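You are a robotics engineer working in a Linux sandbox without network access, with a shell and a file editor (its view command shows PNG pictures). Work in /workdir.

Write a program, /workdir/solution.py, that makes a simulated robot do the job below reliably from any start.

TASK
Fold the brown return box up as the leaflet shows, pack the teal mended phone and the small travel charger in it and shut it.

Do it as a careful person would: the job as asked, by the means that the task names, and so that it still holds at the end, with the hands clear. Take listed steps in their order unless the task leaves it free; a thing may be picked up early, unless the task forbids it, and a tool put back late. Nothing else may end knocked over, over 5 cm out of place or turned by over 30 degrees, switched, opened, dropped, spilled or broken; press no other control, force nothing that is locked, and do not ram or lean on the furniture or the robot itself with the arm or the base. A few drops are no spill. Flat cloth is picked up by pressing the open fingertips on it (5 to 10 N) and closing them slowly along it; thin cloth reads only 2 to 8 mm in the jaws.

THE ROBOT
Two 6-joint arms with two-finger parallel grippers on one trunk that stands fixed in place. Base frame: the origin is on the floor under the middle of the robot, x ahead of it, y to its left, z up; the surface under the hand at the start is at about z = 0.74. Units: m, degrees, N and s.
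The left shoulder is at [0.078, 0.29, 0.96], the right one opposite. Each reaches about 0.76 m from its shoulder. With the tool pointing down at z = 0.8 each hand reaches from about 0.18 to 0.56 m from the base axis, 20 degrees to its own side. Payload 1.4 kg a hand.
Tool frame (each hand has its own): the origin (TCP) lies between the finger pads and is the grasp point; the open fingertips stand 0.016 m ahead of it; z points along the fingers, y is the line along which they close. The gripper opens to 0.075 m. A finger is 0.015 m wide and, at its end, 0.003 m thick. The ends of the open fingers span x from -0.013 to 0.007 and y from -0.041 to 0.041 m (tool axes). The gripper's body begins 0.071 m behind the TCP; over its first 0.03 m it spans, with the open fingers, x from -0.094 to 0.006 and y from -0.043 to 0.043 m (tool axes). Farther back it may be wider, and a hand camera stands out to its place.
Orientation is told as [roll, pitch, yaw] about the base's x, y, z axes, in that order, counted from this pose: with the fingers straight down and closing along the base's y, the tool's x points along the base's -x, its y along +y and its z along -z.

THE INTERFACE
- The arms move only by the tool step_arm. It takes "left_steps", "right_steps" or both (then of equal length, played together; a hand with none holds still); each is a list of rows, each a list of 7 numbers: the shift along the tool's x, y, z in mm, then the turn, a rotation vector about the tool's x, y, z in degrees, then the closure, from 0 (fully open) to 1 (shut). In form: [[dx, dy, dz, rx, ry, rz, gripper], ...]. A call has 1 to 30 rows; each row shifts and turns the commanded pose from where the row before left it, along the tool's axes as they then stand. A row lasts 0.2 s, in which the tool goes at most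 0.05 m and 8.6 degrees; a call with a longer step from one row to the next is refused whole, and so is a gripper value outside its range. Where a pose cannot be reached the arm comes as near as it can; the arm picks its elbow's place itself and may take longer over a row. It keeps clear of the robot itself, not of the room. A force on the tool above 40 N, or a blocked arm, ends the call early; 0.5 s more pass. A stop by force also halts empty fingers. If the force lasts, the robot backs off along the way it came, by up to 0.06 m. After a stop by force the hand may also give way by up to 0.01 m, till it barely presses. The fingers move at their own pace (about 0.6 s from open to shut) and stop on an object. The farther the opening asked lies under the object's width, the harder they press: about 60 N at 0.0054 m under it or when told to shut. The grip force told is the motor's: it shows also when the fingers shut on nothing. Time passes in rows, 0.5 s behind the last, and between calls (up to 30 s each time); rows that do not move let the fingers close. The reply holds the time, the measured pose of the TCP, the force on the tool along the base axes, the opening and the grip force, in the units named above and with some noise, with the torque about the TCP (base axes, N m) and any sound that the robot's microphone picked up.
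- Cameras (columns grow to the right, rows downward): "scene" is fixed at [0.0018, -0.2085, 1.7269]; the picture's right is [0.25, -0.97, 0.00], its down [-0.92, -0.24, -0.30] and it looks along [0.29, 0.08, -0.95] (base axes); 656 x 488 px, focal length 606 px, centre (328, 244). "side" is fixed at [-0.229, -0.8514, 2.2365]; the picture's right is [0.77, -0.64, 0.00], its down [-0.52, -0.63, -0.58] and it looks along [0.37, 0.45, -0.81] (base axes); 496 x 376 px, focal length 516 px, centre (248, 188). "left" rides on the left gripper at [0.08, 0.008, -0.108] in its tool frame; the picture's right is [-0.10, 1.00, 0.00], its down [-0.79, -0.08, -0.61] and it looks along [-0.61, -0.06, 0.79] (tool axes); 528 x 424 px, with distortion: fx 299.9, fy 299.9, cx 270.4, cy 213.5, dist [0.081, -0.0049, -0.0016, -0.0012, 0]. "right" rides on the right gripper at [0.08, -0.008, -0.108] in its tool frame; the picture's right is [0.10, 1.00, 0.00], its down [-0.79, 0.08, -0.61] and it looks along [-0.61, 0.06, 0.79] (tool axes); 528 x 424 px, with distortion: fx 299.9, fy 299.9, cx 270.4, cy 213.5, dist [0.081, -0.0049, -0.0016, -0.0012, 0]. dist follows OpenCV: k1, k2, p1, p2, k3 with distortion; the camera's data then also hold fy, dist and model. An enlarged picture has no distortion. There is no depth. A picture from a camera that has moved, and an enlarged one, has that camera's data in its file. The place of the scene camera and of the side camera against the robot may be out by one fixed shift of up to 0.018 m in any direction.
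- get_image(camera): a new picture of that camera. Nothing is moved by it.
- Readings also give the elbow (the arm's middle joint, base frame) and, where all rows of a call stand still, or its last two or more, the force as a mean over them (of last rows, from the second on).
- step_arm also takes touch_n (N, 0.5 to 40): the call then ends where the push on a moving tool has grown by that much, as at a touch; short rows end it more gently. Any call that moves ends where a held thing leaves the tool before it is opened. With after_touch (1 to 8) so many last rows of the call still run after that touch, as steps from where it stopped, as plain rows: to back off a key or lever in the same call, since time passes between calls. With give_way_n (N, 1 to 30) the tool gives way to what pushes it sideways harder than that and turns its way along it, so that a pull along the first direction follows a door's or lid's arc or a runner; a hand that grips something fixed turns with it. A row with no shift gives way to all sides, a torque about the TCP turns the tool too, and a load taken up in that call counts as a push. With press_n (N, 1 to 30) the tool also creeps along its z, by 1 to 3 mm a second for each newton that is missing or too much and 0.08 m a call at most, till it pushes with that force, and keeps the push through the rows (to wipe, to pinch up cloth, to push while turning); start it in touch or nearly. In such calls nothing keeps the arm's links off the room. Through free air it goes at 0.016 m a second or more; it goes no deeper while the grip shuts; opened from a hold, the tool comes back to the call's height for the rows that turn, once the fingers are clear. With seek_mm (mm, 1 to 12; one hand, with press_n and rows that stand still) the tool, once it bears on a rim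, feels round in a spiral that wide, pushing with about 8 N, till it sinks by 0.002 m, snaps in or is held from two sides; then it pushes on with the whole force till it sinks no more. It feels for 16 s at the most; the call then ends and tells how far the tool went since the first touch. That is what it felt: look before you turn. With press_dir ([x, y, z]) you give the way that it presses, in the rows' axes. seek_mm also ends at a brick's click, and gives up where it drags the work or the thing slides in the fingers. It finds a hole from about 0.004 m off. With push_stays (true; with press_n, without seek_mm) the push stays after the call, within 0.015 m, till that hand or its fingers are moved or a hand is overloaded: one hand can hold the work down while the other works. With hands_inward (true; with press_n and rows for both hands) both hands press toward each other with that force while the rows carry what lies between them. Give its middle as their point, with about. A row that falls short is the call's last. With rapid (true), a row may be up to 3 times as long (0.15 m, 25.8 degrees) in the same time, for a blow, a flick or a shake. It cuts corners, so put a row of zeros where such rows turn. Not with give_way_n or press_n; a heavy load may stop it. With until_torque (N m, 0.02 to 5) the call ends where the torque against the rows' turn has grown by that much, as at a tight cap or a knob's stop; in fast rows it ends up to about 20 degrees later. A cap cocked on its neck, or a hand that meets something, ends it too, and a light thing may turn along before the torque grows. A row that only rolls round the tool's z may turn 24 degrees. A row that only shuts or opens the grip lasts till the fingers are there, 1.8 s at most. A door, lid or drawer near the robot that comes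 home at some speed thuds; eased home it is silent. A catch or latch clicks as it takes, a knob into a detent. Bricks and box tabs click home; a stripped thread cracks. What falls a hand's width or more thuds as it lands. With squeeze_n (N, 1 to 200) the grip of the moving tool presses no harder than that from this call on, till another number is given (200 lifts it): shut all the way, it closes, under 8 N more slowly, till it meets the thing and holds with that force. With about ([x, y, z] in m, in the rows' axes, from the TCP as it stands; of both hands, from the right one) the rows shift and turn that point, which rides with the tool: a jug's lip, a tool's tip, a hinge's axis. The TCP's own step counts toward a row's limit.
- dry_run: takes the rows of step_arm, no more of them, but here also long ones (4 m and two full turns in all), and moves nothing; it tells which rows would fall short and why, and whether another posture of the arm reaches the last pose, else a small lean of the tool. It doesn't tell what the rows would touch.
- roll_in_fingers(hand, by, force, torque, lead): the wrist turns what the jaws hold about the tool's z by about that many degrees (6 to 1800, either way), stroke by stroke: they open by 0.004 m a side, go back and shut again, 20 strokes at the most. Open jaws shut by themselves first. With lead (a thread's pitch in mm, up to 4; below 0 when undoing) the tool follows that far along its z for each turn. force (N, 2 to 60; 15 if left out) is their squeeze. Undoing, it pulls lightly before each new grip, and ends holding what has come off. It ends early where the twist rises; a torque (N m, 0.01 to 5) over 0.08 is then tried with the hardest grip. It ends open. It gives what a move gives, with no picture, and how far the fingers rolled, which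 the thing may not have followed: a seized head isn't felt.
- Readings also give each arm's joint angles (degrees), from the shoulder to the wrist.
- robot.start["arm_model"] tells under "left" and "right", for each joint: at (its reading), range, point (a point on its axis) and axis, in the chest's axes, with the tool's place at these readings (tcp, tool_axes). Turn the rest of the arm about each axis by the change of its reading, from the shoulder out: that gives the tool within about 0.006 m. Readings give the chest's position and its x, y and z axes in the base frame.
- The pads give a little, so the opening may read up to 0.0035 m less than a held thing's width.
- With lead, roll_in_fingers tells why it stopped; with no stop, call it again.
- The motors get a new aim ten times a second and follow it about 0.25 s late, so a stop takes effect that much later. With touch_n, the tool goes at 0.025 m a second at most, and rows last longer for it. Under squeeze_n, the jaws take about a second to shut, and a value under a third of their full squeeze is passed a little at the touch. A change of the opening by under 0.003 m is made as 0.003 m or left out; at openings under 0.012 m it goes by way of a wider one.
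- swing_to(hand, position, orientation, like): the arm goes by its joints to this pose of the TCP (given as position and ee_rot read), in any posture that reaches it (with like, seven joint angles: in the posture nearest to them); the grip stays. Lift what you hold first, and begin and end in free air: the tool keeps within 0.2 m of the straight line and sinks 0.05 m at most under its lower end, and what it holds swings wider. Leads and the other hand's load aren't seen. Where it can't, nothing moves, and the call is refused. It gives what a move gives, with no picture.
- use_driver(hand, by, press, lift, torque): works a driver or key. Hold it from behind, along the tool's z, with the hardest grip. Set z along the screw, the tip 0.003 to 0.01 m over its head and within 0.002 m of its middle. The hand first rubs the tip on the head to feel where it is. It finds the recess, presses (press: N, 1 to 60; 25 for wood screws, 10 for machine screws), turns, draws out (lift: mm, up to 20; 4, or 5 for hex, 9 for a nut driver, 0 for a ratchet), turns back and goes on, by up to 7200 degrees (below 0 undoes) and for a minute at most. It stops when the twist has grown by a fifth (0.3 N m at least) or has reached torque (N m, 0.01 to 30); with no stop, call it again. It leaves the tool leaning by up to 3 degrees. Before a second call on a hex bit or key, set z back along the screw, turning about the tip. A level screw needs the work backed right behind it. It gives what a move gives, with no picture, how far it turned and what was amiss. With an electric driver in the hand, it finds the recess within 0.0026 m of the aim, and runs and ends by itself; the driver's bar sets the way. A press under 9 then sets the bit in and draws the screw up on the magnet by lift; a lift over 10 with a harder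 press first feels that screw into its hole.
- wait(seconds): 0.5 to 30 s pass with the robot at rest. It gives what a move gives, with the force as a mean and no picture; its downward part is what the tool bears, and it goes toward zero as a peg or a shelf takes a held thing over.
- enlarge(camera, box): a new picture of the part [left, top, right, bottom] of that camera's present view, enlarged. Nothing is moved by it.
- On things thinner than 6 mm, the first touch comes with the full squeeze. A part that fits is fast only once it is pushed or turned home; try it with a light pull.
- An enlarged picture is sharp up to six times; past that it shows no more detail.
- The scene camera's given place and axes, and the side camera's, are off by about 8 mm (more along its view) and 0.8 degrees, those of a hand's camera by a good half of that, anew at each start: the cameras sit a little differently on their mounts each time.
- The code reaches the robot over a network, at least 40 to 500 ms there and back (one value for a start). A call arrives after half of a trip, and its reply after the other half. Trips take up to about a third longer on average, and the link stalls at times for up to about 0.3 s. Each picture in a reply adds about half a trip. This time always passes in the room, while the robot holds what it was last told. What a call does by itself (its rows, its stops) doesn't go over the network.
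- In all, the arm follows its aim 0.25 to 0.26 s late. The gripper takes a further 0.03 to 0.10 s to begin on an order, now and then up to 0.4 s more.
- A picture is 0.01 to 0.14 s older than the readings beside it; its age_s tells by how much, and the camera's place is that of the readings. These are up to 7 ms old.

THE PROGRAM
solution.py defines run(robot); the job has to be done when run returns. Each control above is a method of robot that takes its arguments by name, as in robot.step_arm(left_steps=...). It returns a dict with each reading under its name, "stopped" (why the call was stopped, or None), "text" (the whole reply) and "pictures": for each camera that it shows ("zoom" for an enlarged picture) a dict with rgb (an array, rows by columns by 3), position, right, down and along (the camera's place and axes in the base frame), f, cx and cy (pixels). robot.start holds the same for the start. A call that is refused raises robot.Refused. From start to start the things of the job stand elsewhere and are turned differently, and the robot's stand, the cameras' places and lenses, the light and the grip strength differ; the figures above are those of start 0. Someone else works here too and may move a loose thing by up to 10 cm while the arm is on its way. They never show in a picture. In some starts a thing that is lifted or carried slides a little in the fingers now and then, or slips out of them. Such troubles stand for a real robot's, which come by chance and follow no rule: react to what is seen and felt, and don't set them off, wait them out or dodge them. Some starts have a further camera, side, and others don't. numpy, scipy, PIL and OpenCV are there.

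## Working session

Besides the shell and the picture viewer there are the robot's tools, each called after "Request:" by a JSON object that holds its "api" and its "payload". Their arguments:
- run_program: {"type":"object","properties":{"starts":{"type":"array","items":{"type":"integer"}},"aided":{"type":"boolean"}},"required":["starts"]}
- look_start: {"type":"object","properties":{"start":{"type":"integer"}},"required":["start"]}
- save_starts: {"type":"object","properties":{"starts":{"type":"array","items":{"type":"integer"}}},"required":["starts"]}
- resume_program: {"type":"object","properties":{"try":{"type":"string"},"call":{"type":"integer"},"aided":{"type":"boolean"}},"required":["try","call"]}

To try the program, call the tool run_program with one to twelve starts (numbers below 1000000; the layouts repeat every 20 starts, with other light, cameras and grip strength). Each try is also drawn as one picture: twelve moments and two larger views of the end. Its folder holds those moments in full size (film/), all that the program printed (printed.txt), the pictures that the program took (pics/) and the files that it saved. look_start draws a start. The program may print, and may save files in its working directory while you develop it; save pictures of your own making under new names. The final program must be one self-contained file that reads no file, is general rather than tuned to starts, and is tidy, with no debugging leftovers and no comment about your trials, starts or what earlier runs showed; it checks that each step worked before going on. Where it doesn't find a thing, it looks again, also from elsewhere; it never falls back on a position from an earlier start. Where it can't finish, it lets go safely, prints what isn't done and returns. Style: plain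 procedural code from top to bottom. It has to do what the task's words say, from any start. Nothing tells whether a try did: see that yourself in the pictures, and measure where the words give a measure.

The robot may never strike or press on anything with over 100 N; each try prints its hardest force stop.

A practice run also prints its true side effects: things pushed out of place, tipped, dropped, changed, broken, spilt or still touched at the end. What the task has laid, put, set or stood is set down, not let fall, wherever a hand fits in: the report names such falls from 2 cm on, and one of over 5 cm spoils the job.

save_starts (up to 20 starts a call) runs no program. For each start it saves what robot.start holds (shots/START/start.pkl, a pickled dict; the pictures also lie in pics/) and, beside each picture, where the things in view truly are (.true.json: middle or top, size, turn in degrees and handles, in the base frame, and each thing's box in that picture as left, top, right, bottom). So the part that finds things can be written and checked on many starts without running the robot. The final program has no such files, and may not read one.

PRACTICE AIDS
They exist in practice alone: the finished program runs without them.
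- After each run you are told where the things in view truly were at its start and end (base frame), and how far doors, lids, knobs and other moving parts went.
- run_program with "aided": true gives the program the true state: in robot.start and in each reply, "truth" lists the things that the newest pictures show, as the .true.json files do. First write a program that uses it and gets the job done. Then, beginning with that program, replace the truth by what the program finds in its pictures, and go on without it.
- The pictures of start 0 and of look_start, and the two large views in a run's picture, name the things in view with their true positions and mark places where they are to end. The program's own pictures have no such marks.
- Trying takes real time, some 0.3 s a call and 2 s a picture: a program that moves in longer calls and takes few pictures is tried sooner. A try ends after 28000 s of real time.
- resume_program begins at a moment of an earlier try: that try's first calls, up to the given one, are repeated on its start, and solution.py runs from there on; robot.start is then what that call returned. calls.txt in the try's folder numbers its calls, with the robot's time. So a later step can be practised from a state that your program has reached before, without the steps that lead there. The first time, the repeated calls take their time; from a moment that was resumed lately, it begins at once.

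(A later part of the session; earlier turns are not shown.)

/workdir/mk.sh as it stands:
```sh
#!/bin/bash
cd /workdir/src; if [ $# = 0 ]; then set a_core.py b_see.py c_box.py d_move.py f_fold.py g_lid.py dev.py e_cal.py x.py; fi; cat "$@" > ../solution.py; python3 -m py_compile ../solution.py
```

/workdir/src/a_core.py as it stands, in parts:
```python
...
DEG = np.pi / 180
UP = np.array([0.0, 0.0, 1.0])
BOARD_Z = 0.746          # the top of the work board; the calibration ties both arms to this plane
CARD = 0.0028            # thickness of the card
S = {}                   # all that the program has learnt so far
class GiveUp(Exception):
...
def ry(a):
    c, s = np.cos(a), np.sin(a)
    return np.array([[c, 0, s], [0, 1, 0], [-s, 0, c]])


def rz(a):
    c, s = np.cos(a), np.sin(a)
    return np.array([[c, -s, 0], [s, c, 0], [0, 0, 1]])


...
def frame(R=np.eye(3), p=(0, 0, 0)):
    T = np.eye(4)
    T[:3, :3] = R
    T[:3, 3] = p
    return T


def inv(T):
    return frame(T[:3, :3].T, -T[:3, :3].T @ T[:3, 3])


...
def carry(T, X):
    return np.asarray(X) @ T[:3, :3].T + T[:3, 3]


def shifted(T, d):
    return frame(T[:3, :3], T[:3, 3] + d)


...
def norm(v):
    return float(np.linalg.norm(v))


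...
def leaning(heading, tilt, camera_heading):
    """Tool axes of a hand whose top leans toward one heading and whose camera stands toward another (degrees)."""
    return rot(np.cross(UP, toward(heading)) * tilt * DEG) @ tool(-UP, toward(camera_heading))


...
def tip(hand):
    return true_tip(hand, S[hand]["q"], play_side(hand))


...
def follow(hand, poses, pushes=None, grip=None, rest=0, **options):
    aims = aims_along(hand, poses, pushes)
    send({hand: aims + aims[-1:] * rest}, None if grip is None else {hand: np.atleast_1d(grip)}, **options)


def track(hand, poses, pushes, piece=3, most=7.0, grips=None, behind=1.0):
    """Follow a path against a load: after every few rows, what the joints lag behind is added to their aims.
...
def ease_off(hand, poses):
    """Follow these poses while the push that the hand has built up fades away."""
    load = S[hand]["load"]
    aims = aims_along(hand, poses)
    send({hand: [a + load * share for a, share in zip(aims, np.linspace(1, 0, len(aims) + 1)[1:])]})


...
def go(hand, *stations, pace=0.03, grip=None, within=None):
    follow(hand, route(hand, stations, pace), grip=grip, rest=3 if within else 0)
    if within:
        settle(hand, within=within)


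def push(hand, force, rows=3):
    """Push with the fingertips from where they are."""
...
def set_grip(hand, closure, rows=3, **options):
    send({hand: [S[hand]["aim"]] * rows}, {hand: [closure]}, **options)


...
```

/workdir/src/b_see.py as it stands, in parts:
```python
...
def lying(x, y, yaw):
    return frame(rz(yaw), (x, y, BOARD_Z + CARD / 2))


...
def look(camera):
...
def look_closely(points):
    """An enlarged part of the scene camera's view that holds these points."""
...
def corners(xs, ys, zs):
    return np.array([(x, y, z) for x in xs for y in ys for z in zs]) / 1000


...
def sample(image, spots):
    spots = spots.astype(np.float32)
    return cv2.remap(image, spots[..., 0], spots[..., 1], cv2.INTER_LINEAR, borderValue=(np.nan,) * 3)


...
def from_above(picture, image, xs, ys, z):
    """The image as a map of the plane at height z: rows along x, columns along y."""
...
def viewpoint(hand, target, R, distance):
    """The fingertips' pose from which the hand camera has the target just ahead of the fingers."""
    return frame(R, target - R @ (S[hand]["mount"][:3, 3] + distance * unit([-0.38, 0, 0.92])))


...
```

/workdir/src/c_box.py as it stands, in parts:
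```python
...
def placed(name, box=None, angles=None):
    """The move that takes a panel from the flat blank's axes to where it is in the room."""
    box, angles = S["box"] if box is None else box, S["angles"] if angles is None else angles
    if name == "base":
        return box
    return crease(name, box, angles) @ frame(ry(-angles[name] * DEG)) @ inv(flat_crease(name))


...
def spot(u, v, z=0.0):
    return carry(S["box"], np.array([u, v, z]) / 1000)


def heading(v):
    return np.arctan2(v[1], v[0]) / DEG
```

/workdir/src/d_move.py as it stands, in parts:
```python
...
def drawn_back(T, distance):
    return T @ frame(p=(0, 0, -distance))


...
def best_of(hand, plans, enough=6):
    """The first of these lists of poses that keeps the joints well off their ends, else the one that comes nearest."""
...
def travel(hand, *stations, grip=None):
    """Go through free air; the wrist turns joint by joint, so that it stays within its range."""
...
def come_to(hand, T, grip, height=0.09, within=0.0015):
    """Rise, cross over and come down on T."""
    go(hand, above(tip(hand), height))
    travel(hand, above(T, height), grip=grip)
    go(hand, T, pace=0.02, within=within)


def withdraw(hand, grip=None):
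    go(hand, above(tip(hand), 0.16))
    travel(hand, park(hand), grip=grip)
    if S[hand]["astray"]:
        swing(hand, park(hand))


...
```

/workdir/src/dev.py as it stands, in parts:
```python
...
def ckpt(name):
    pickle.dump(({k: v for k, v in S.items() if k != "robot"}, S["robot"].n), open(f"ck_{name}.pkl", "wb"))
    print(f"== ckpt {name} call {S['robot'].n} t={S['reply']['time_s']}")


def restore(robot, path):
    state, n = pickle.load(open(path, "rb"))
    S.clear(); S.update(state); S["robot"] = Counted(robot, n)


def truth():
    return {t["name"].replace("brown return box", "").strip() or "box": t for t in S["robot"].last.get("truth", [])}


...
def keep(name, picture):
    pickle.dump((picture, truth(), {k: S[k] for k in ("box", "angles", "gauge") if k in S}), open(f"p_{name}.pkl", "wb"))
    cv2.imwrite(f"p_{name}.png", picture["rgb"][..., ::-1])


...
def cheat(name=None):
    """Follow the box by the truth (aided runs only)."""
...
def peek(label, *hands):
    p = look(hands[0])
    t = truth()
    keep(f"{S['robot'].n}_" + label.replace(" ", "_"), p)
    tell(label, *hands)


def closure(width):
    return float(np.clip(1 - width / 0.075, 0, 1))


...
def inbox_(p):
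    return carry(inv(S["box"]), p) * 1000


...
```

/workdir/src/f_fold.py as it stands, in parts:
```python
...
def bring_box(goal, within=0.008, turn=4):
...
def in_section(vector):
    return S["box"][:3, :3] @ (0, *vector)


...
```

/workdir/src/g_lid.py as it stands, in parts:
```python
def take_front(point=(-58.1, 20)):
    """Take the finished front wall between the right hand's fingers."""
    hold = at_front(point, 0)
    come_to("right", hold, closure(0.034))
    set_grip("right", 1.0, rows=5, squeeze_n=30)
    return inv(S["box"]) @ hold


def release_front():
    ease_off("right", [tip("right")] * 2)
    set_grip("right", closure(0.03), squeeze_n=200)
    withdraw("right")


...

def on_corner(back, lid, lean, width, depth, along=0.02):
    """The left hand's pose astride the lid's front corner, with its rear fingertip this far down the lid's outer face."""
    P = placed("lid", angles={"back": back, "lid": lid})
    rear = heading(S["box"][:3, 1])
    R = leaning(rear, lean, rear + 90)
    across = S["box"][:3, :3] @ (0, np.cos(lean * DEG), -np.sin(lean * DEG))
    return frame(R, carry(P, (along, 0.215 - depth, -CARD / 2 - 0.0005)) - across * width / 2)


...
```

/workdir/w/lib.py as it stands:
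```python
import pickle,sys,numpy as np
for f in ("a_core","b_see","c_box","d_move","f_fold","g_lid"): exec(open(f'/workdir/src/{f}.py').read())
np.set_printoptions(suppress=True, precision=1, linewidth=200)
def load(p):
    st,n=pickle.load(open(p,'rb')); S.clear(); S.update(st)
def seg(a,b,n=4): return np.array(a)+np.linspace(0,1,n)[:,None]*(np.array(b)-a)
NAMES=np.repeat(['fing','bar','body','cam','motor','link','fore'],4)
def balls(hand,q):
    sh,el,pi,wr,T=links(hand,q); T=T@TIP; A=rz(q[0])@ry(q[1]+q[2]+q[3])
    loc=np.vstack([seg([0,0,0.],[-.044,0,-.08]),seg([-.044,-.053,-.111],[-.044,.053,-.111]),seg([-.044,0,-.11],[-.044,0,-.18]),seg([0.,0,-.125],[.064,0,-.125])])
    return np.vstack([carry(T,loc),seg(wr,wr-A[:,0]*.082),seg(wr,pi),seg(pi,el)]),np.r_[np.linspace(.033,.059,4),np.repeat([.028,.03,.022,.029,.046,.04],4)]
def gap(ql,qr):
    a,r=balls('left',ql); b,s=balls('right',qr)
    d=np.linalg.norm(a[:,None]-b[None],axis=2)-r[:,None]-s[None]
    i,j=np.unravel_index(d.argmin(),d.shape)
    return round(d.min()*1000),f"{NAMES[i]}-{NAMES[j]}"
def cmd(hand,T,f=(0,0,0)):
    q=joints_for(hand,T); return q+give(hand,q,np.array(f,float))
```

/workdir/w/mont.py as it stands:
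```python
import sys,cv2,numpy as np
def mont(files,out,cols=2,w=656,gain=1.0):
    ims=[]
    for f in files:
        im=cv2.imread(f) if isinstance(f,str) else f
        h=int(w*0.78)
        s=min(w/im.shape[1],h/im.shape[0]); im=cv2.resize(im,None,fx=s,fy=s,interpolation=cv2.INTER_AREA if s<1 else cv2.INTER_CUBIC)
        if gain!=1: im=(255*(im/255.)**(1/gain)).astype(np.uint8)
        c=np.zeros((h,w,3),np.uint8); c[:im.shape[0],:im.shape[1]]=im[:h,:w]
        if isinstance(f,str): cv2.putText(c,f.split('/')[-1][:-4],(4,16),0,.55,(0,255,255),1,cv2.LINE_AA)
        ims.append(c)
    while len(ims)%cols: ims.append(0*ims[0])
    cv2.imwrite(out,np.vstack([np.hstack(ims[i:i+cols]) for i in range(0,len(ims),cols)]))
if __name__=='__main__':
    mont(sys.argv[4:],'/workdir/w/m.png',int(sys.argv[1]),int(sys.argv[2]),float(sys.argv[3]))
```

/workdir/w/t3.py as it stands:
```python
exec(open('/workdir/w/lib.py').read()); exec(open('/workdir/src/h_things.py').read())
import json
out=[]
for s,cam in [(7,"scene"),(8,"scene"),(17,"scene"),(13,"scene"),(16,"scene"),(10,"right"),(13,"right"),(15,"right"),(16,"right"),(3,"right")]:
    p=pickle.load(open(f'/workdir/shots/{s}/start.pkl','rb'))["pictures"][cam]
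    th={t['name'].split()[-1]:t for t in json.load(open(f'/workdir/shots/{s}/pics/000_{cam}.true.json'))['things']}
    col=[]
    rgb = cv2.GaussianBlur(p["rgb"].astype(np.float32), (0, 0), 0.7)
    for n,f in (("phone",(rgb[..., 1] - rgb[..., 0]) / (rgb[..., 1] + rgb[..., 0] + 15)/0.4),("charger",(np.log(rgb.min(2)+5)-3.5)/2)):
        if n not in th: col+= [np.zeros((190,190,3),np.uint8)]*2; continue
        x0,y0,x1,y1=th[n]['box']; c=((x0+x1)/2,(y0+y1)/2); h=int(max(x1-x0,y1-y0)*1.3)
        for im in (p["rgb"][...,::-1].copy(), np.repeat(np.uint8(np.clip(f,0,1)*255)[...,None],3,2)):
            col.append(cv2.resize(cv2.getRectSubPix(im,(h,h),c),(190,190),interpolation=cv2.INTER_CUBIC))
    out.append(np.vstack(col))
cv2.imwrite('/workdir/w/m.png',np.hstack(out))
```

View /workdir/w/m.png

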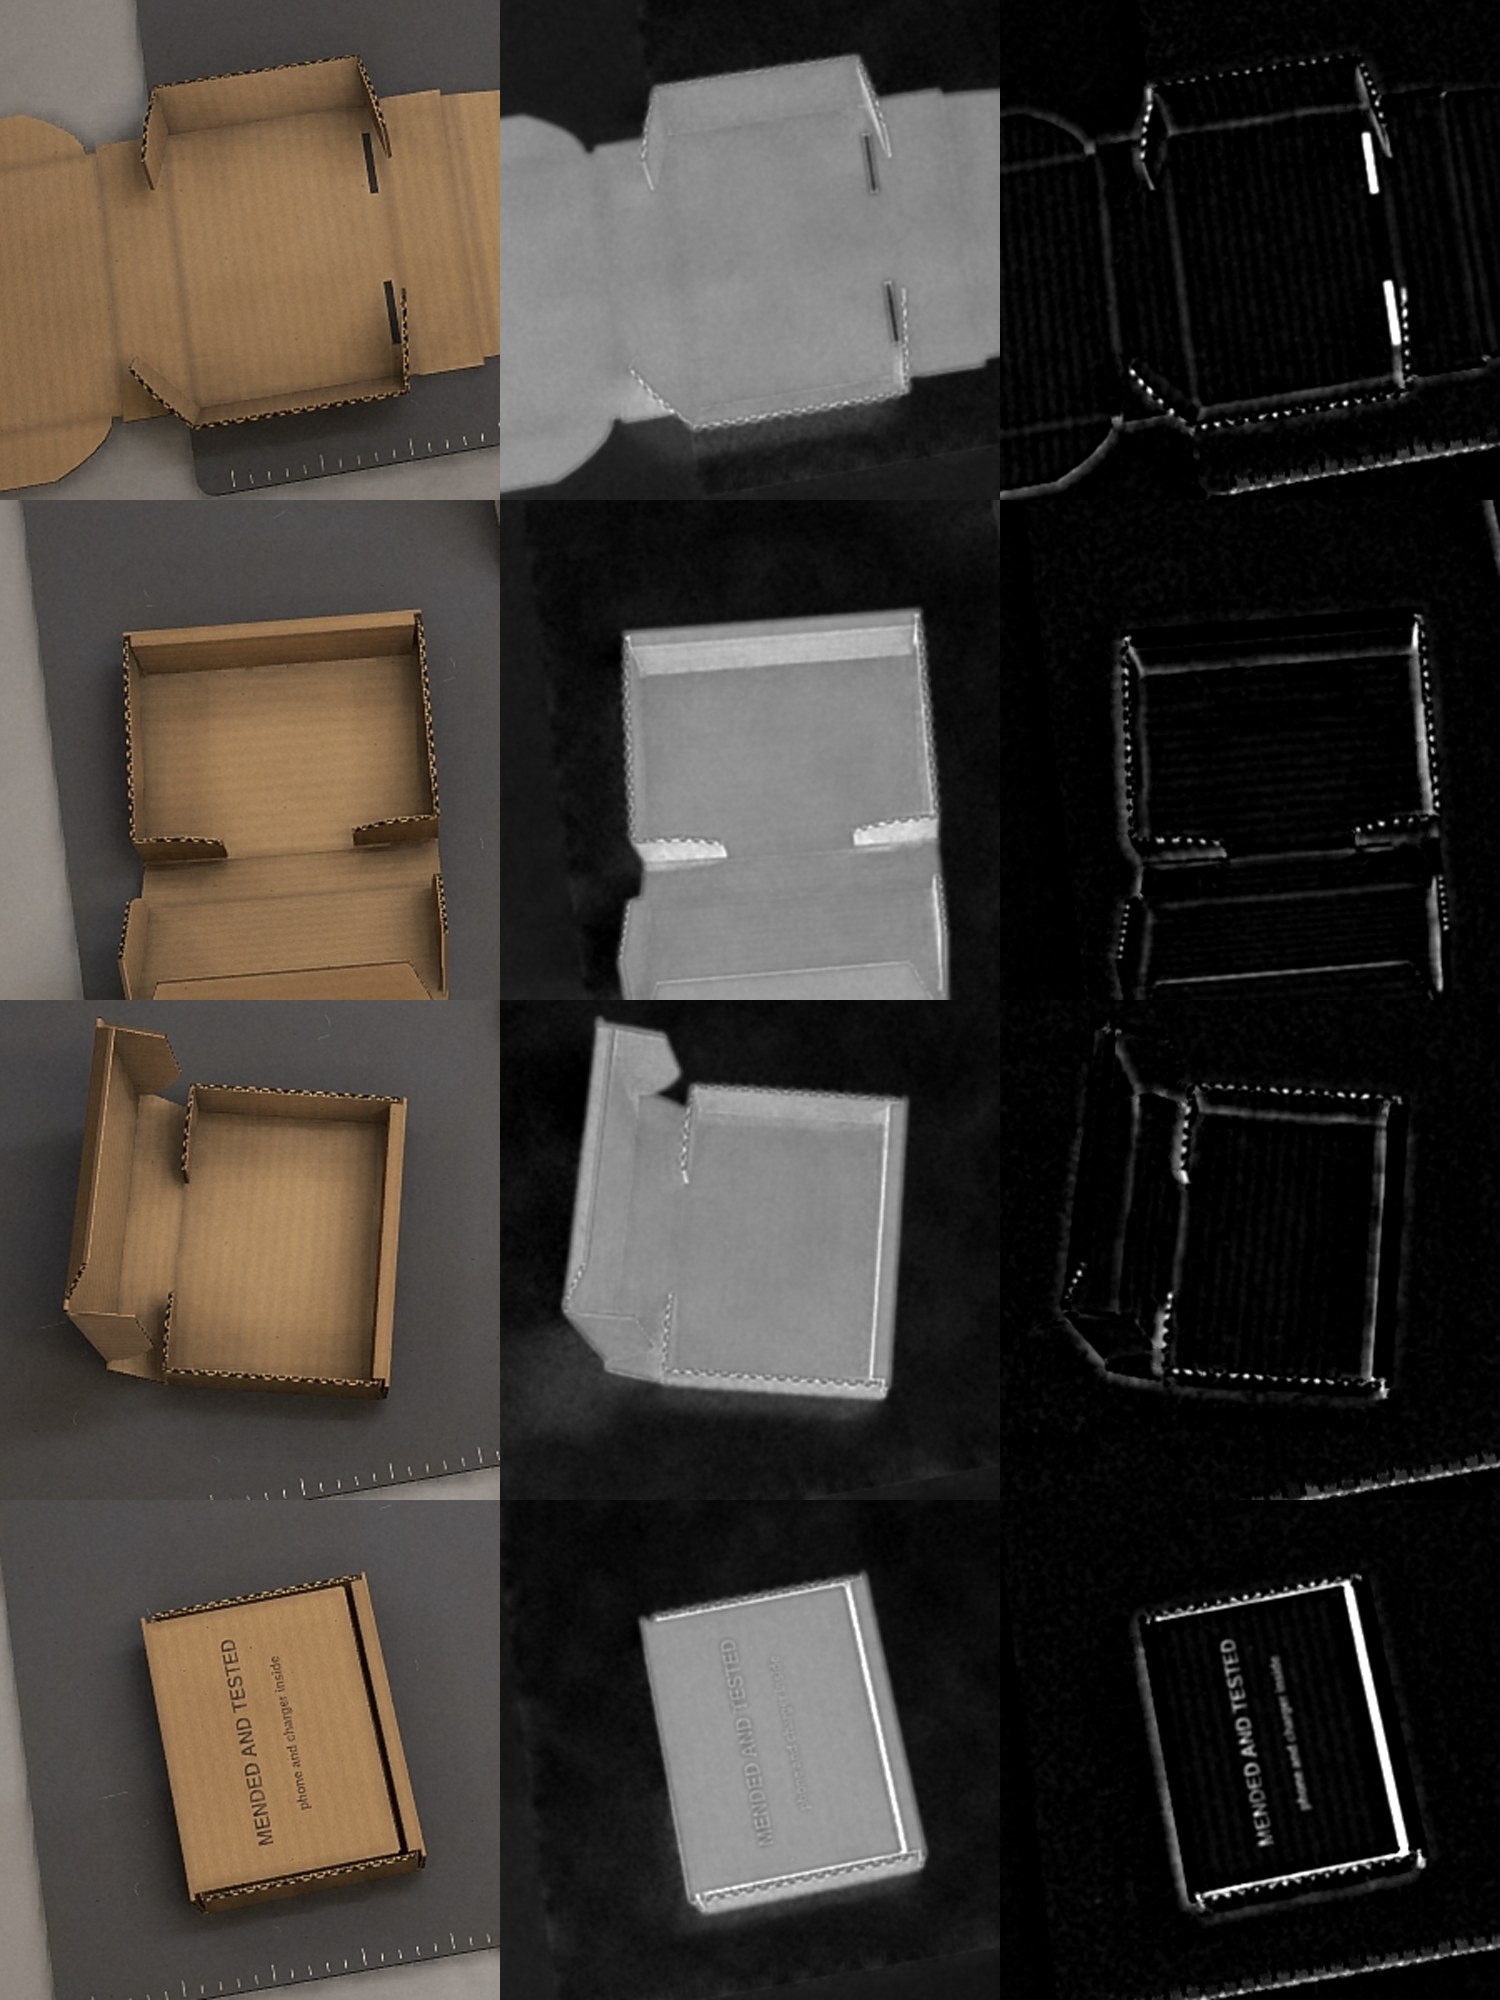

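```bash
cd /workdir && sed -i "s/if n not in th: col/if n not in th or 'box' not in th[n]: col/" w/t3.py && python3 w/t3.py
```

```text
(no output)
```

View /workdir/w/m.png

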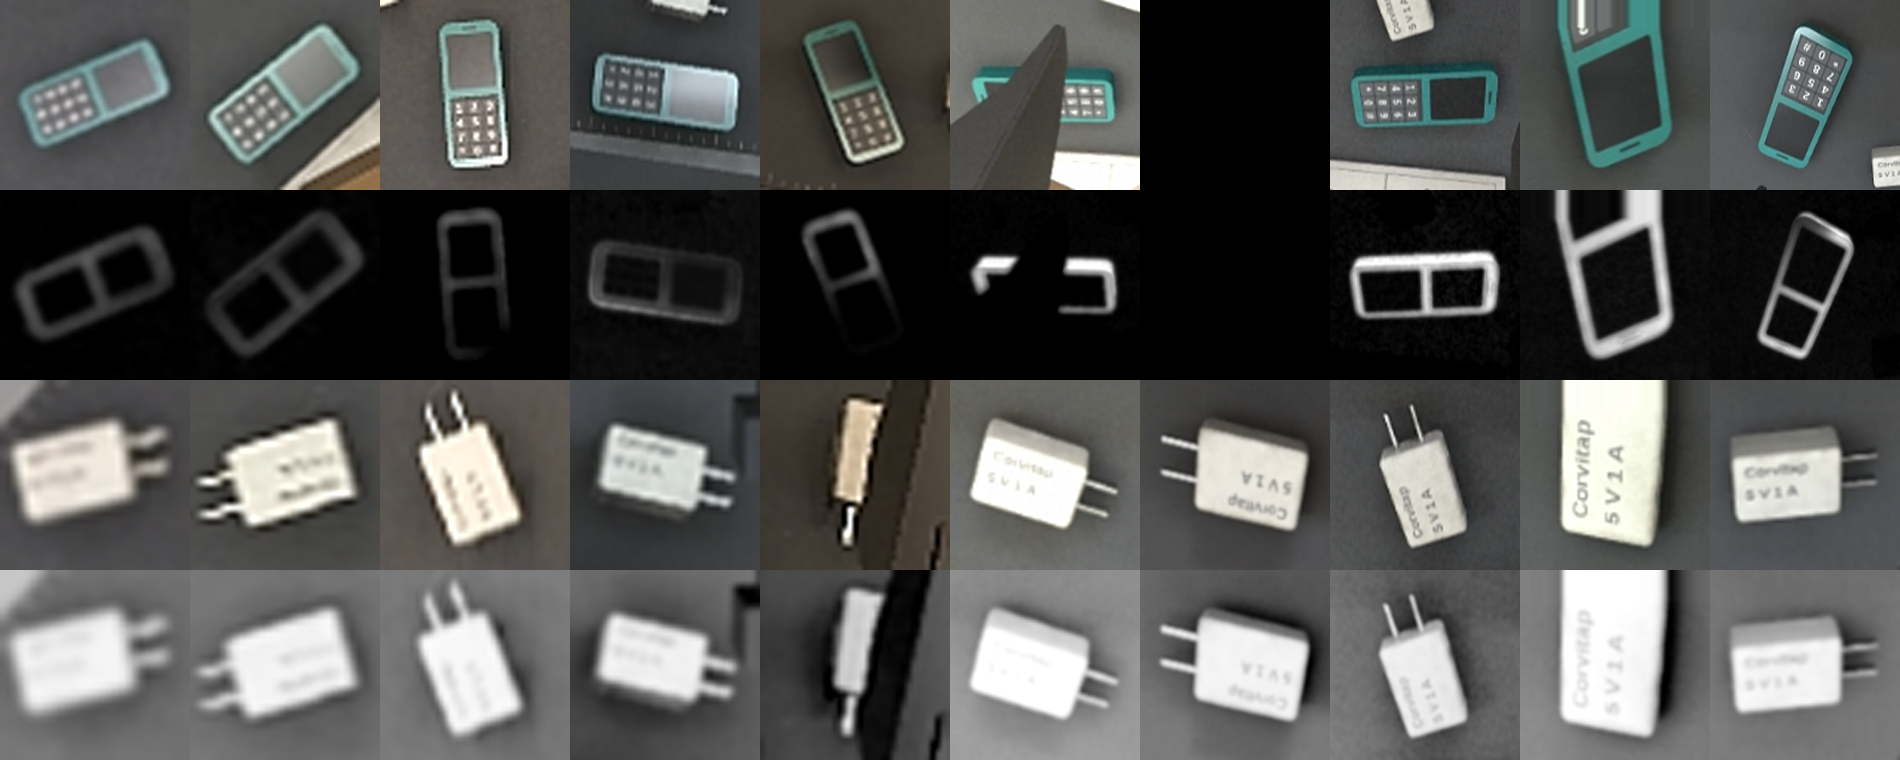

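```bash
cd /workdir && cat > src/h_things.py <<'EOF'


# ---------------------------------------------------------------- the phone and the charger

SIZES = {"phone": np.array([0.112, 0.046, 0.017]), "charger": np.array([0.045, 0.032, 0.023])}     # the charger without its prongs
BERTHS = {"phone": 0.0215, "charger": -0.0235}       # where each lies in the box, toward the lid from its middle
BITES = {"phone": 0.004, "charger": 0.011}           # how high above their undersides the fingertips take them


def blobs(name, picture):
    """Patches on the table that look like the thing, as (misfit, pose on the board)."""
    rgb = np.log(cv2.GaussianBlur(picture["rgb"].astype(np.float32), (0, 0), 0.7) + 6)
    image = rgb[..., 1] - rgb[..., 0] if name == "phone" else rgb.min(2)
    image[picture["hidden"]] = np.nan
    size = SIZES[name]
    xs, ys = np.arange(0.1, 0.8, 0.001), np.arange(-0.55, 0.5, 0.001)
    view = from_above(picture, image, xs, ys, BOARD_Z + 0.7 * size[2])
    if not np.isfinite(view).any():
        return
    if name == "phone":
        levels, tidying = np.nanpercentile(view, 80) + np.array([0.035, 0.06, 0.1, 0.17, 0.3]), cv2.MORPH_CLOSE
    else:
        levels, tidying = np.arange(3.9, 5.5, 0.12), cv2.MORPH_OPEN
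    for level in levels:
        mask = cv2.morphologyEx(np.uint8(view > level), tidying, np.ones((9, 9), np.uint8))
        for contour in cv2.findContours(mask, cv2.RETR_LIST, cv2.CHAIN_APPROX_SIMPLE)[0]:
            (column, row), sides, angle = cv2.minAreaRect(contour)
            off = np.abs(np.sort(sides)[::-1] - size[:2] * 1000 - 2)
            filled = cv2.contourArea(cv2.convexHull(contour) if name == "phone" else contour) / (sides[0] * sides[1] + 1)
            if off.max() < 16 and filled > 0.75 and cv2.contourArea(contour, True) < 0:
                yaw = (90 - angle if sides[0] > sides[1] else -angle) * DEG
                pose = frame(rz(yaw), (xs[0] + row / 1000, ys[0] + column / 1000, BOARD_Z))
                ring = sample(view, cv2.boxPoints(((column, row), (sides[0] + 18, sides[1] + 18), angle))[None])
                core = sample(view, cv2.boxPoints(((column, row), (sides[0] - 14, sides[1] - 14), angle))[None])
                contrast = np.nanmin(core) - np.nanmax(ring) if name == "charger" and np.isfinite(ring).any() else 1
                yield off.sum() / 20 + 3 * (1 - filled) - min(contrast, 1), pose


def find_thing(name, picture):
    found = sorted(blobs(name, picture), key=lambda pair: pair[0])
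    if name == "charger" and "phone" in S:
        found = [pair for pair in found if (np.abs(inv(S["phone"]) @ pair[1])[:2, 3] > SIZES["phone"][:2] / 2).any()]
    S["dbg"] = found
    if found and found[0][0] < 0.45:
        pose = found[0][1]
        return shifted(pose, UP * CARD * (np.abs(inv(S["box"]) @ pose)[:2, 3] < (0.08, 0.06)).all())


def locate(name):
    """Look for a thing with the scene camera, and from above with the right hand where that fails."""
    for x, y in ((0.42, -0.17), (0.38, 0.1)):
        pose = find_thing(name, look_closely(corners((-260, 260), (-240, 240), (0,)) + (x, y, BOARD_Z)))
        if pose is not None:
            return pose
    for x, y in ((0.32, -0.25), (0.48, -0.25), (0.46, -0.05), (0.32, 0.0)):
        travel("right", viewpoint("right", np.array([x, y, BOARD_Z]), leaning(180, 10, 180), 0.34), grip=0.0)
        pose = find_thing(name, look("right"))
        if pose is not None:
            return pose
    raise GiveUp(f"the {name} is not to be seen")


def berth(name):
    return S["box"] @ frame(p=(0, BERTHS[name], CARD / 2))


def is_packed(name):
    off = inv(berth(name)) @ S[name]
    return (np.abs(off[:2, 3]) < (0.013, 0.007)).all() and abs(off[1, 0]) < np.sin(12 * DEG)


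def carrying_plans(name):
    """Ways to take a thing across its width and set it in its berth: over it, on it, before the box, over the berth, in it."""
    for tilt in (0, 12, -10, 24, 33):
        for ends in ((0, 0), (180, 0), (0, 180), (180, 180)):
            hold = frame(leaning(0, tilt, 0), (0, 0, BITES[name] + 0.005 * abs(np.sin(tilt * DEG))))
            take, put = (T @ frame(rz(end * DEG)) @ hold for T, end in zip((S[name], berth(name)), ends))
            before = shifted(put, S["box"][:3, 1] * (-0.075 - SIZES[name][1] / 2 - BERTHS[name]))
            yield [shifted(take, UP * 0.075), take, shifted(before, UP * 0.028), shifted(put, UP * 0.047), put]


def take(name):
    """Close in on a thing, watching it through the hand camera, and grip it; returns the rest of the way."""
    width = SIZES[name][1]
    for height in (0.075, 0.035, 0.075, 0.035, 0.075, 0.035):
        plan = best_of("right", carrying_plans(name), 12)
        over = shifted(plan[1], UP * height)
        if height > 0.05:
            come_to("right", over, 0.0, 0.1, 0.004)
        else:
            travel("right", over)
        last, picture = S[name], look("right")
        keep(f"{S['robot'].n}_{name}", picture)
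        S[name] = find_thing(name, picture)
        if S[name] is None:
            raise GiveUp(f"the {name} is gone")
        print(name, height, (S[name] - last)[:3, 3] * 1000, S["dbg"][0][0])
        if height < 0.05 and norm((S[name] - last)[:2, 3]) < 0.01:
            break
    plan = best_of("right", carrying_plans(name), 12)
    travel("right", shifted(plan[1], UP * 0.025), grip=closure(width + 0.02))
    go("right", plan[1], pace=0.01, within=0.002)
    set_grip("right", 1.0, rows=6, squeeze_n=35)
    print("width", S["right"]["width"])
    if not 0.6 * width < S["right"]["width"] < width + 0.004:
        set_grip("right", 0.0, squeeze_n=200)
        raise GiveUp(f"the {name} is not in the fingers")
    return plan[2:]


def pack(name):
    S[name] = locate(name)
    before, over, put = take(name)
    go("right", shifted(tip("right"), UP * 0.03), pace=0.012)
    travel("right", before)
    go("right", frame(before[:3, :3], (*before[:2, 3], over[2, 3])), pace=0.012, within=0.0015)
    peek("held", "right")
    go("right", over, pace=0.012, within=0.0015)
    go("right", shifted(put, UP * 0.005), pace=0.01, within=0.0015)
    follow("right", [shifted(put, UP * z) for z in (0.003, 0.001, 0, 0)], [[(-UP * f, None)] for f in (0, 1, 2, 2)], rest=2)
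    peek("down", "right")
    set_grip("right", closure(S["right"]["width"] + 0.007), squeeze_n=200)
    go("right", drawn_back(tip("right"), 0.05), pace=0.01)
    withdraw("right")
EOF
python3 w/t2.py | cut -d'|' -f1,2,4
python3 - <<'EOF'
s=open('/workdir/src/g_lid.py').read()
a=s.index("def on_corner"); 
s=s[:a]+'''def on_corner(back, lid, lean, width, depth):
    """The left hand's pose astride the lid's front corner, with its rear fingertip this far down the lid's outer face."""
    P = placed("lid", angles={"back": back, "lid": lid})
    rear = heading(S["box"][:3, 1])
    R = leaning(rear, lean, rear + 90) @ ry(-np.interp(lean, (-30, 50), (22, 10)) * DEG)
    return frame(R, carry(P, (0.01, 0.215 - depth, -CARD / 2 - 0.0005)) - R[:, 1] * np.sign(R[:, 1] @ S["box"][:3, 1]) * width / 2)


def lid_way(keys, counts):
    """Each key holds the back wall's and the lid's crease angles, the hand's lean, its opening and depth (mm), and its push."""
    rows = np.vstack([keys[:1]] + [np.linspace(a, b, n + 1)[1:] for a, b, n in zip(keys, keys[1:], counts)])
    return ([on_corner(*row[:3], *row[3:5] / 1000) for row in rows], [[(in_section(row[5:]), None)] for row in rows],
            [closure(row[3] / 1000) for row in rows])


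def lid_station():
    edge = S["edge"][1, 3]
    return lying(0.35, max(min(edge - 0.07, 0.11), edge - 0.215), -6 * DEG)


def shut_lid():
    """Swing the lid over with the left hand astride its corner; the front finger bends the flap in behind the front wall."""
    S["aside"] = 30
    take_front()
    poses, pushes, grips = lid_way([(30, 3, 52, 50, 14, 0, 0), (42, 5, 52, 50, 14, 0, 0), (70, 8, 52, 46, 14, -1.3, 0.5),
                                    (86, 10, 46, 42, 18, -2, -1), (89, 22, 24, 37, 22, -1.5, -2.5)], (3, 7, 5, 4))
    come_to("left", drawn_back(poses[0], 0.03), closure(0.05), 0.16)
    track("left", poses, pushes, grips=grips, most=3)
    release_front()
    ckpt("upright")
    S["trace"] = "left"; S["watch"] = ["back wall", "lid"]
    poses, pushes, grips = lid_way([(89, 22, 24, 37, 22, -1.5, -2.5), (89, 40, 0, 33, 22, -1, -2.5), (89, 58, -19, 22, 22, 0, -2.5),
                                    (88, 80, -38, 22, 22, 0.5, -2.5), (88, 84, -25, 32, 22, 0, -3), (88, 87, -5, 32, 22, 0, -5),
                                    (90, 90, 10, 32, 22, -1, -8), (90, 90, 10, 32, 22, -1, -14)], (6, 6, 6, 3, 3, 3, 3))
    track("left", poses[1:], pushes[1:], grips=grips[1:], most=3)
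    S["trace"] = None
    T = tip("left")
    ease_off("left", [shifted(T, UP * z) for z in (0.001, 0.001, 0.002, 0.003)])
    go("left", shifted(T, UP * 0.03), pace=0.006)
    peek("let go", "left")
    withdraw("left")
'''
open('/workdir/src/g_lid.py','w').write(s)
EOF
sed -i 's/g_lid.py dev.py/g_lid.py h_things.py dev.py/' mk.sh; sed -i 's/"g_lid")/"g_lid","h_things")/' w/lib.py
cat > src/x.py <<'EOF'


def run(robot):
    restore(robot, "/workdir/runs/075_start6/ck_home.pkl")
    S["trace"] = None
    bring_box(lid_station(), 0.015, 6)
    ckpt("station")
    for name in SIZES:
        pack(name)
        cheat(name)
        p = look_closely(spot(0, 0) + corners((-100, 100), (-100, 100), (0,)))
        keep("in_" + name, p)
        S[name] = find_thing(name, p)
        print(name, inbox_(S[name][:3, 3]), is_packed(name), S["dbg"][0][0], {k: (v["centre"], v["yaw"]) for k, v in truth().items() if "now" not in v and "centre" in v})
    ckpt("packed")
    shut_lid()
    cheat("shut")
EOF
./mk.sh
```

```text
Traceback (most recent call last):
  File "/workdir/w/t2.py", line 17, in <module>
    t0=time.time(); T=find_thing(n,p)
                      ~~~~~~~~~~^^^^^
  File "<string>", line 46, in find_thing
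KeyError: 'box'
```

Request:
{"api": "resume_program", "payload": {"try": "075_start6", "call": 659, "aided": true}}

```text
start 6: the program crashed; ended at 1074 s after 92 calls; force stops 0; side effects: none; picture: runs/076_start6/film.png
truly, at the start (base frame, m): brown return box middle [0.405, 0.143, 0.747], turned -92.0 degrees; teal mended phone middle [0.484, -0.181, 0.754], turned -107.0 degrees; brown return box inside top [0.407, 0.143, 0.749], turned -92.0 degrees; small travel charger middle [0.29, -0.237, 0.757], turned 96.0 degrees; brown return box left front ear middle [0.327, 0.247, 0.747], turned to -0.0 degrees (shut 90.0, open 0.0); brown return box left side middle [0.409, 0.244, 0.747], turned to -0.0 degrees (shut 90.0, open 0.0); brown return box inner wall middle [0.278, 0.148, 0.747], turned to 0.0 degrees (shut 90.0, open 0.0); brown return box left back ear middle [0.489, 0.241, 0.747], turned to 0.0 degrees (shut 90.0, open 0.0); brown return box wall top middle [0.301, 0.147, 0.747], turned to 0.0 degrees (shut 90.0, open 0.0); brown return box front wall middle [0.324, 0.146, 0.747], turned to -0.0 degrees (shut 90.0, open 0.0)
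truly, at the end (base frame, m): brown return box middle [0.34, 0.111, 0.747], turned -6.0 degrees; teal mended phone middle [0.344, 0.136, 0.757], turned 171.0 degrees; brown return box inside top [0.34, 0.112, 0.749], turned -6.0 degrees; small travel charger middle [0.345, 0.086, 0.76], turned -6.0 degrees; brown return box left front ear middle [0.276, 0.059, 0.767], turned to 89.5 degrees (shut 90.0, open 0.0); brown return box wall top middle [0.333, 0.052, 0.786], turned to 91.0 degrees (shut 90.0, open 0.0); brown return box front wall middle [0.333, 0.049, 0.767], turned to 89.2 degrees (shut 90.0, open 0.0); brown return box inner wall middle [0.334, 0.056, 0.767], turned to 87.9 degrees (shut 90.0, open 0.0); brown return box left side middle [0.258, 0.12, 0.767], turned to 89.2 degrees (shut 90.0, open 0.0); brown return box left back ear middle [0.287, 0.176, 0.767], turned to 88.9 degrees (shut 90.0, open 0.0); brown return box right side middle [0.421, 0.102, 0.767], turned to 89.2 degrees (shut 90.0, open 0.0); brown return box back wall middle [0.348, 0.187, 0.76], turned to 38.7 degrees (shut 90.0, open 0.0); brown return box right back ear middle [0.405, 0.163, 0.767], turned to 88.1 degrees (shut 90.0, open 0.0); brown return box left lid wing middle [0.278, 0.243, 0.823], turned to 93.7 degrees (shut 90.0, open 0.0); brown return box lid middle [0.354, 0.243, 0.811], turned to 5.3 degrees (shut 90.0, open 0.0); brown return box right lid wing middle [0.43, 0.226, 0.823], turned to 90.2 degrees (shut 90.0, open 0.0)
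truly, parts that move: brown return box left front ear turns from 90 (shut) to 0 (open) degrees: -0 at the start, -0 to 89.5 on the way, 89.5 at the end; brown return box left side turns from 90 (shut) to 0 (open) degrees: -0 at the start, -0 to 89.3 on the way, 89.2 at the end; brown return box inner wall turns from 90 (shut) to 0 (open) degrees: 0 at the start, 0 to 87.9 on the way, 87.9 at the end; brown return box left back ear turns from 90 (shut) to 0 (open) degrees: 0 at the start, 0 to 89.6 on the way, 88.9 at the end; brown return box wall top turns from 90 (shut) to 0 (open) degrees: 0 at the start, 0 to 91.1 on the way, 91 at the end; brown return box front wall turns from 90 (shut) to 0 (open) degrees: -0 at the start, -0 to 89.3 on the way, 89.2 at the end; brown return box lid flap turns from 90 (shut) to 0 (open) degrees: 1.4 at the start, 1.4 to 143.5 on the way, 75.5 at the end; brown return box left lid wing turns from 90 (shut) to 0 (open) degrees: 1.3 at the start, 1.3 to 171.9 on the way, 93.7 at the end
913547702736681 {'box': ([0.34, 0.111, 0.747], -6.0), 'teal mended phone': ([0.343, 0.131, 0.757], 175.0), 'small travel charger': ([0.29, -0.237, 0.757], 96.0)}
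charger 0.075 [-1.1  2.9  0. ] -0.2358557284897771
charger 0.035 [-0.3  0.3  0. ] -0.0995930719633169
width 0.0312
held rtip [ -0.8 -92.1  60.4] w 31.1 F [ 0.4 -0.6 -1.2] box [0.34, 0.111, 0.747] -6.0 tilt 0 | top 91, front 89, inner 88, Lfront ear 90, Lside 89, Rside 89, Lback ear 89, Rback ear 88, back 39, lid 5, Lwing 94, Rwing 90 
down rtip [  1.8 -23.8  15.5] w 31.1 F [1.4 1.8 8.4] box [0.34, 0.111, 0.747] -6.0 tilt 0 | inner 88, top 91, front 89, Lfront ear 90, Lside 89, Rside 89, Lback ear 89, back 39, Rback ear 88, lid 5, Lwing 94, Rwing 90 
charger box [0.34, 0.111, 0.747] -6.0 tilt 0 | flap 76, Lwing 94, lid 5, Rwing 90, Lback ear 89, back 39, Lside 89, Rback ear 88 
charger [  0.  -24.8   1.4] True -0.601692576476004 {'box': ([0.34, 0.111, 0.747], -6.0), 'teal mended phone': ([0.344, 0.136, 0.757], 171.0), 'small travel charger': ([0.345, 0.086, 0.76], -6.0)}
== ckpt packed call 748 t=1067.0
SHORT ["right hand out of reach, approached as far as the arm can: row 3 (row 3: the arm would meet the robot's body; short by 0.017 m and 0.0 degrees)"]
Traceback (most recent call last):
  File "solution.py", line 1605, in run
    shut_lid()
    ~~~~~~~~^^
  File "solution.py", line 1298, in shut_lid
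    take_front()
    ~~~~~~~~~~^^
  File "solution.py", line 1192, in take_front
    come_to("right", hold, closure(0.034))
    ~~~~~~~^^^^^^^^^^^^^^^^^^^^^^^^^^^^^^^
  File "solution.py", line 820, in come_to
    go(hand, T, pace=0.02, within=within)
    ~~^^^^^^^^^^^^^^^^^^^^^^^^^^^^^^^^^^^
  File "solution.py", line 341, in go
    follow(hand, route(hand, stations, pace), grip=grip, rest=3 if within else 0)
    ~~~~~~^^^^^^^^^^^^^^^^^^^^^^^^^^^^^^^^^^^^^^^^^^^^^^^^^^^^^^^^^^^^^^^^^^^^^^^
  File "solution.py", line 293, in follow
    send({hand: aims + aims[-1:] * rest}, None if grip is None else {hand: np.atleast_1d(grip)}, **options)
    ~~~~^^^^^^^^^^^^^^^^^^^^^^^^^^^^^^^^^^^^^^^^^^^^^^^^^^^^^^^^^^^^^^^^^^^^^^^^^^^^^^^^^^^^^^^^^^^^^^^^^^^
  File "solution.py", line 259, in send
    raise GiveUp("a hand could not get to its place")
<run_path>.GiveUp: a hand could not get to its place
```

```bash
cd /workdir && cut -c1-260 runs/076_start6/printed.txt | head -20; cd runs/076_start6; ls p_*.png; python3 ../../w/mont.py 4 480 1.2 p_*phone.png p_*held.png p_*down.png p_in_charger.png
```

```text
slide left 10 10 [-81.8  -5.   22. ]
off [-2.9  1.8  0.4]
slid box [0.34, 0.111, 0.747] -6.0 tilt 0 | flap 76, Lwing 94, lid 5, Rwing 90, Lback ear 89, back 39, Lside 89, Rback ear 88 
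== ckpt station call 676 t=975.4
phone 0.075 [1.9 2.3 0. ] -0.5747491212303037
phone 0.035 [-1. -3.  0.] -0.13453719593373226
width 0.0451
held rtip [ -0.2 -97.6  54. ] w 45.1 F [ 0.7  0.  -1.7] box [0.34, 0.111, 0.747] -6.0 tilt 0 | top 91, front 89, inner 88, Lfront ear 90, Lside 89, Rside 89, Lback ear 89, Rback ear 88, back 39, lid 5, Lwing 94 
down rtip [ 0.6 21.8  9.2] w 45.1 F [-0.3  0.1  6.9] box [0.34, 0.111, 0.747] -6.0 tilt 0 | back 39, Lback ear 89, Rback ear 88, inner 88, Lside 89, top 91, front 89, Rside 89, lid 5, Lwing 94, Rwing 90, flap 76 
phone box [0.34, 0.111, 0.747] -6.0 tilt 0 | flap 76, Lwing 94, lid 5, Rwing 90, Lback ear 89, back 39, Lside 89, Rback ear 88 
phone [ 1.4 20.2  1.4] True -0.913547702736681 {'box': ([0.34, 0.111, 0.747], -6.0), 'teal mended phone': ([0.343, 0.131, 0.757], 175.0), 'small travel charger': ([0.29, -0.237, 0.757], 96.0)}
charger 0.075 [-1.1  2.9  0. ] -0.2358557284897771
charger 0.035 [-0.3  0.3  0. ] -0.0995930719633169
width 0.0312
held rtip [ -0.8 -92.1  60.4] w 31.1 F [ 0.4 -0.6 -1.2] box [0.34, 0.111, 0.747] -6.0 tilt 0 | top 91, front 89, inner 88, Lfront ear 90, Lside 89, Rside 89, Lback ear 89, Rback ear 88, back 39, lid 5, Lwing 94, Rwing 90 
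down rtip [  1.8 -23.8  15.5] w 31.1 F [1.4 1.8 8.4] box [0.34, 0.111, 0.747] -6.0 tilt 0 | inner 88, top 91, front 89, Lfront ear 90, Lside 89, Rside 89, Lback ear 89, back 39, Rback ear 88, lid 5, Lwing 94, Rwing 90 
charger box [0.34, 0.111, 0.747] -6.0 tilt 0 | flap 76, Lwing 94, lid 5, Rwing 90, Lback ear 89, back 39, Lside 89, Rback ear 88 
charger [  0.  -24.8   1.4] True -0.601692576476004 {'box': ([0.34, 0.111, 0.747], -6.0), 'teal mended phone': ([0.344, 0.136, 0.757], 171.0), 'small travel charger': ([0.345, 0.086, 0.76], -6.0)}
== ckpt packed call 748 t=1067.0
SHORT ["right hand out of reach, approached as far as the arm can: row 3 (row 3: the arm would meet the robot's body; short by 0.017 m and 0.0 degrees)"]
p_682_phone.png
p_685_phone.png
p_699_held.png
p_708_down.png
p_720_charger.png
p_723_charger.png
p_732_held.png
p_742_down.png
p_charger.png
p_in_charger.png
p_in_phone.png
p_phone.png
p_slid.png
```

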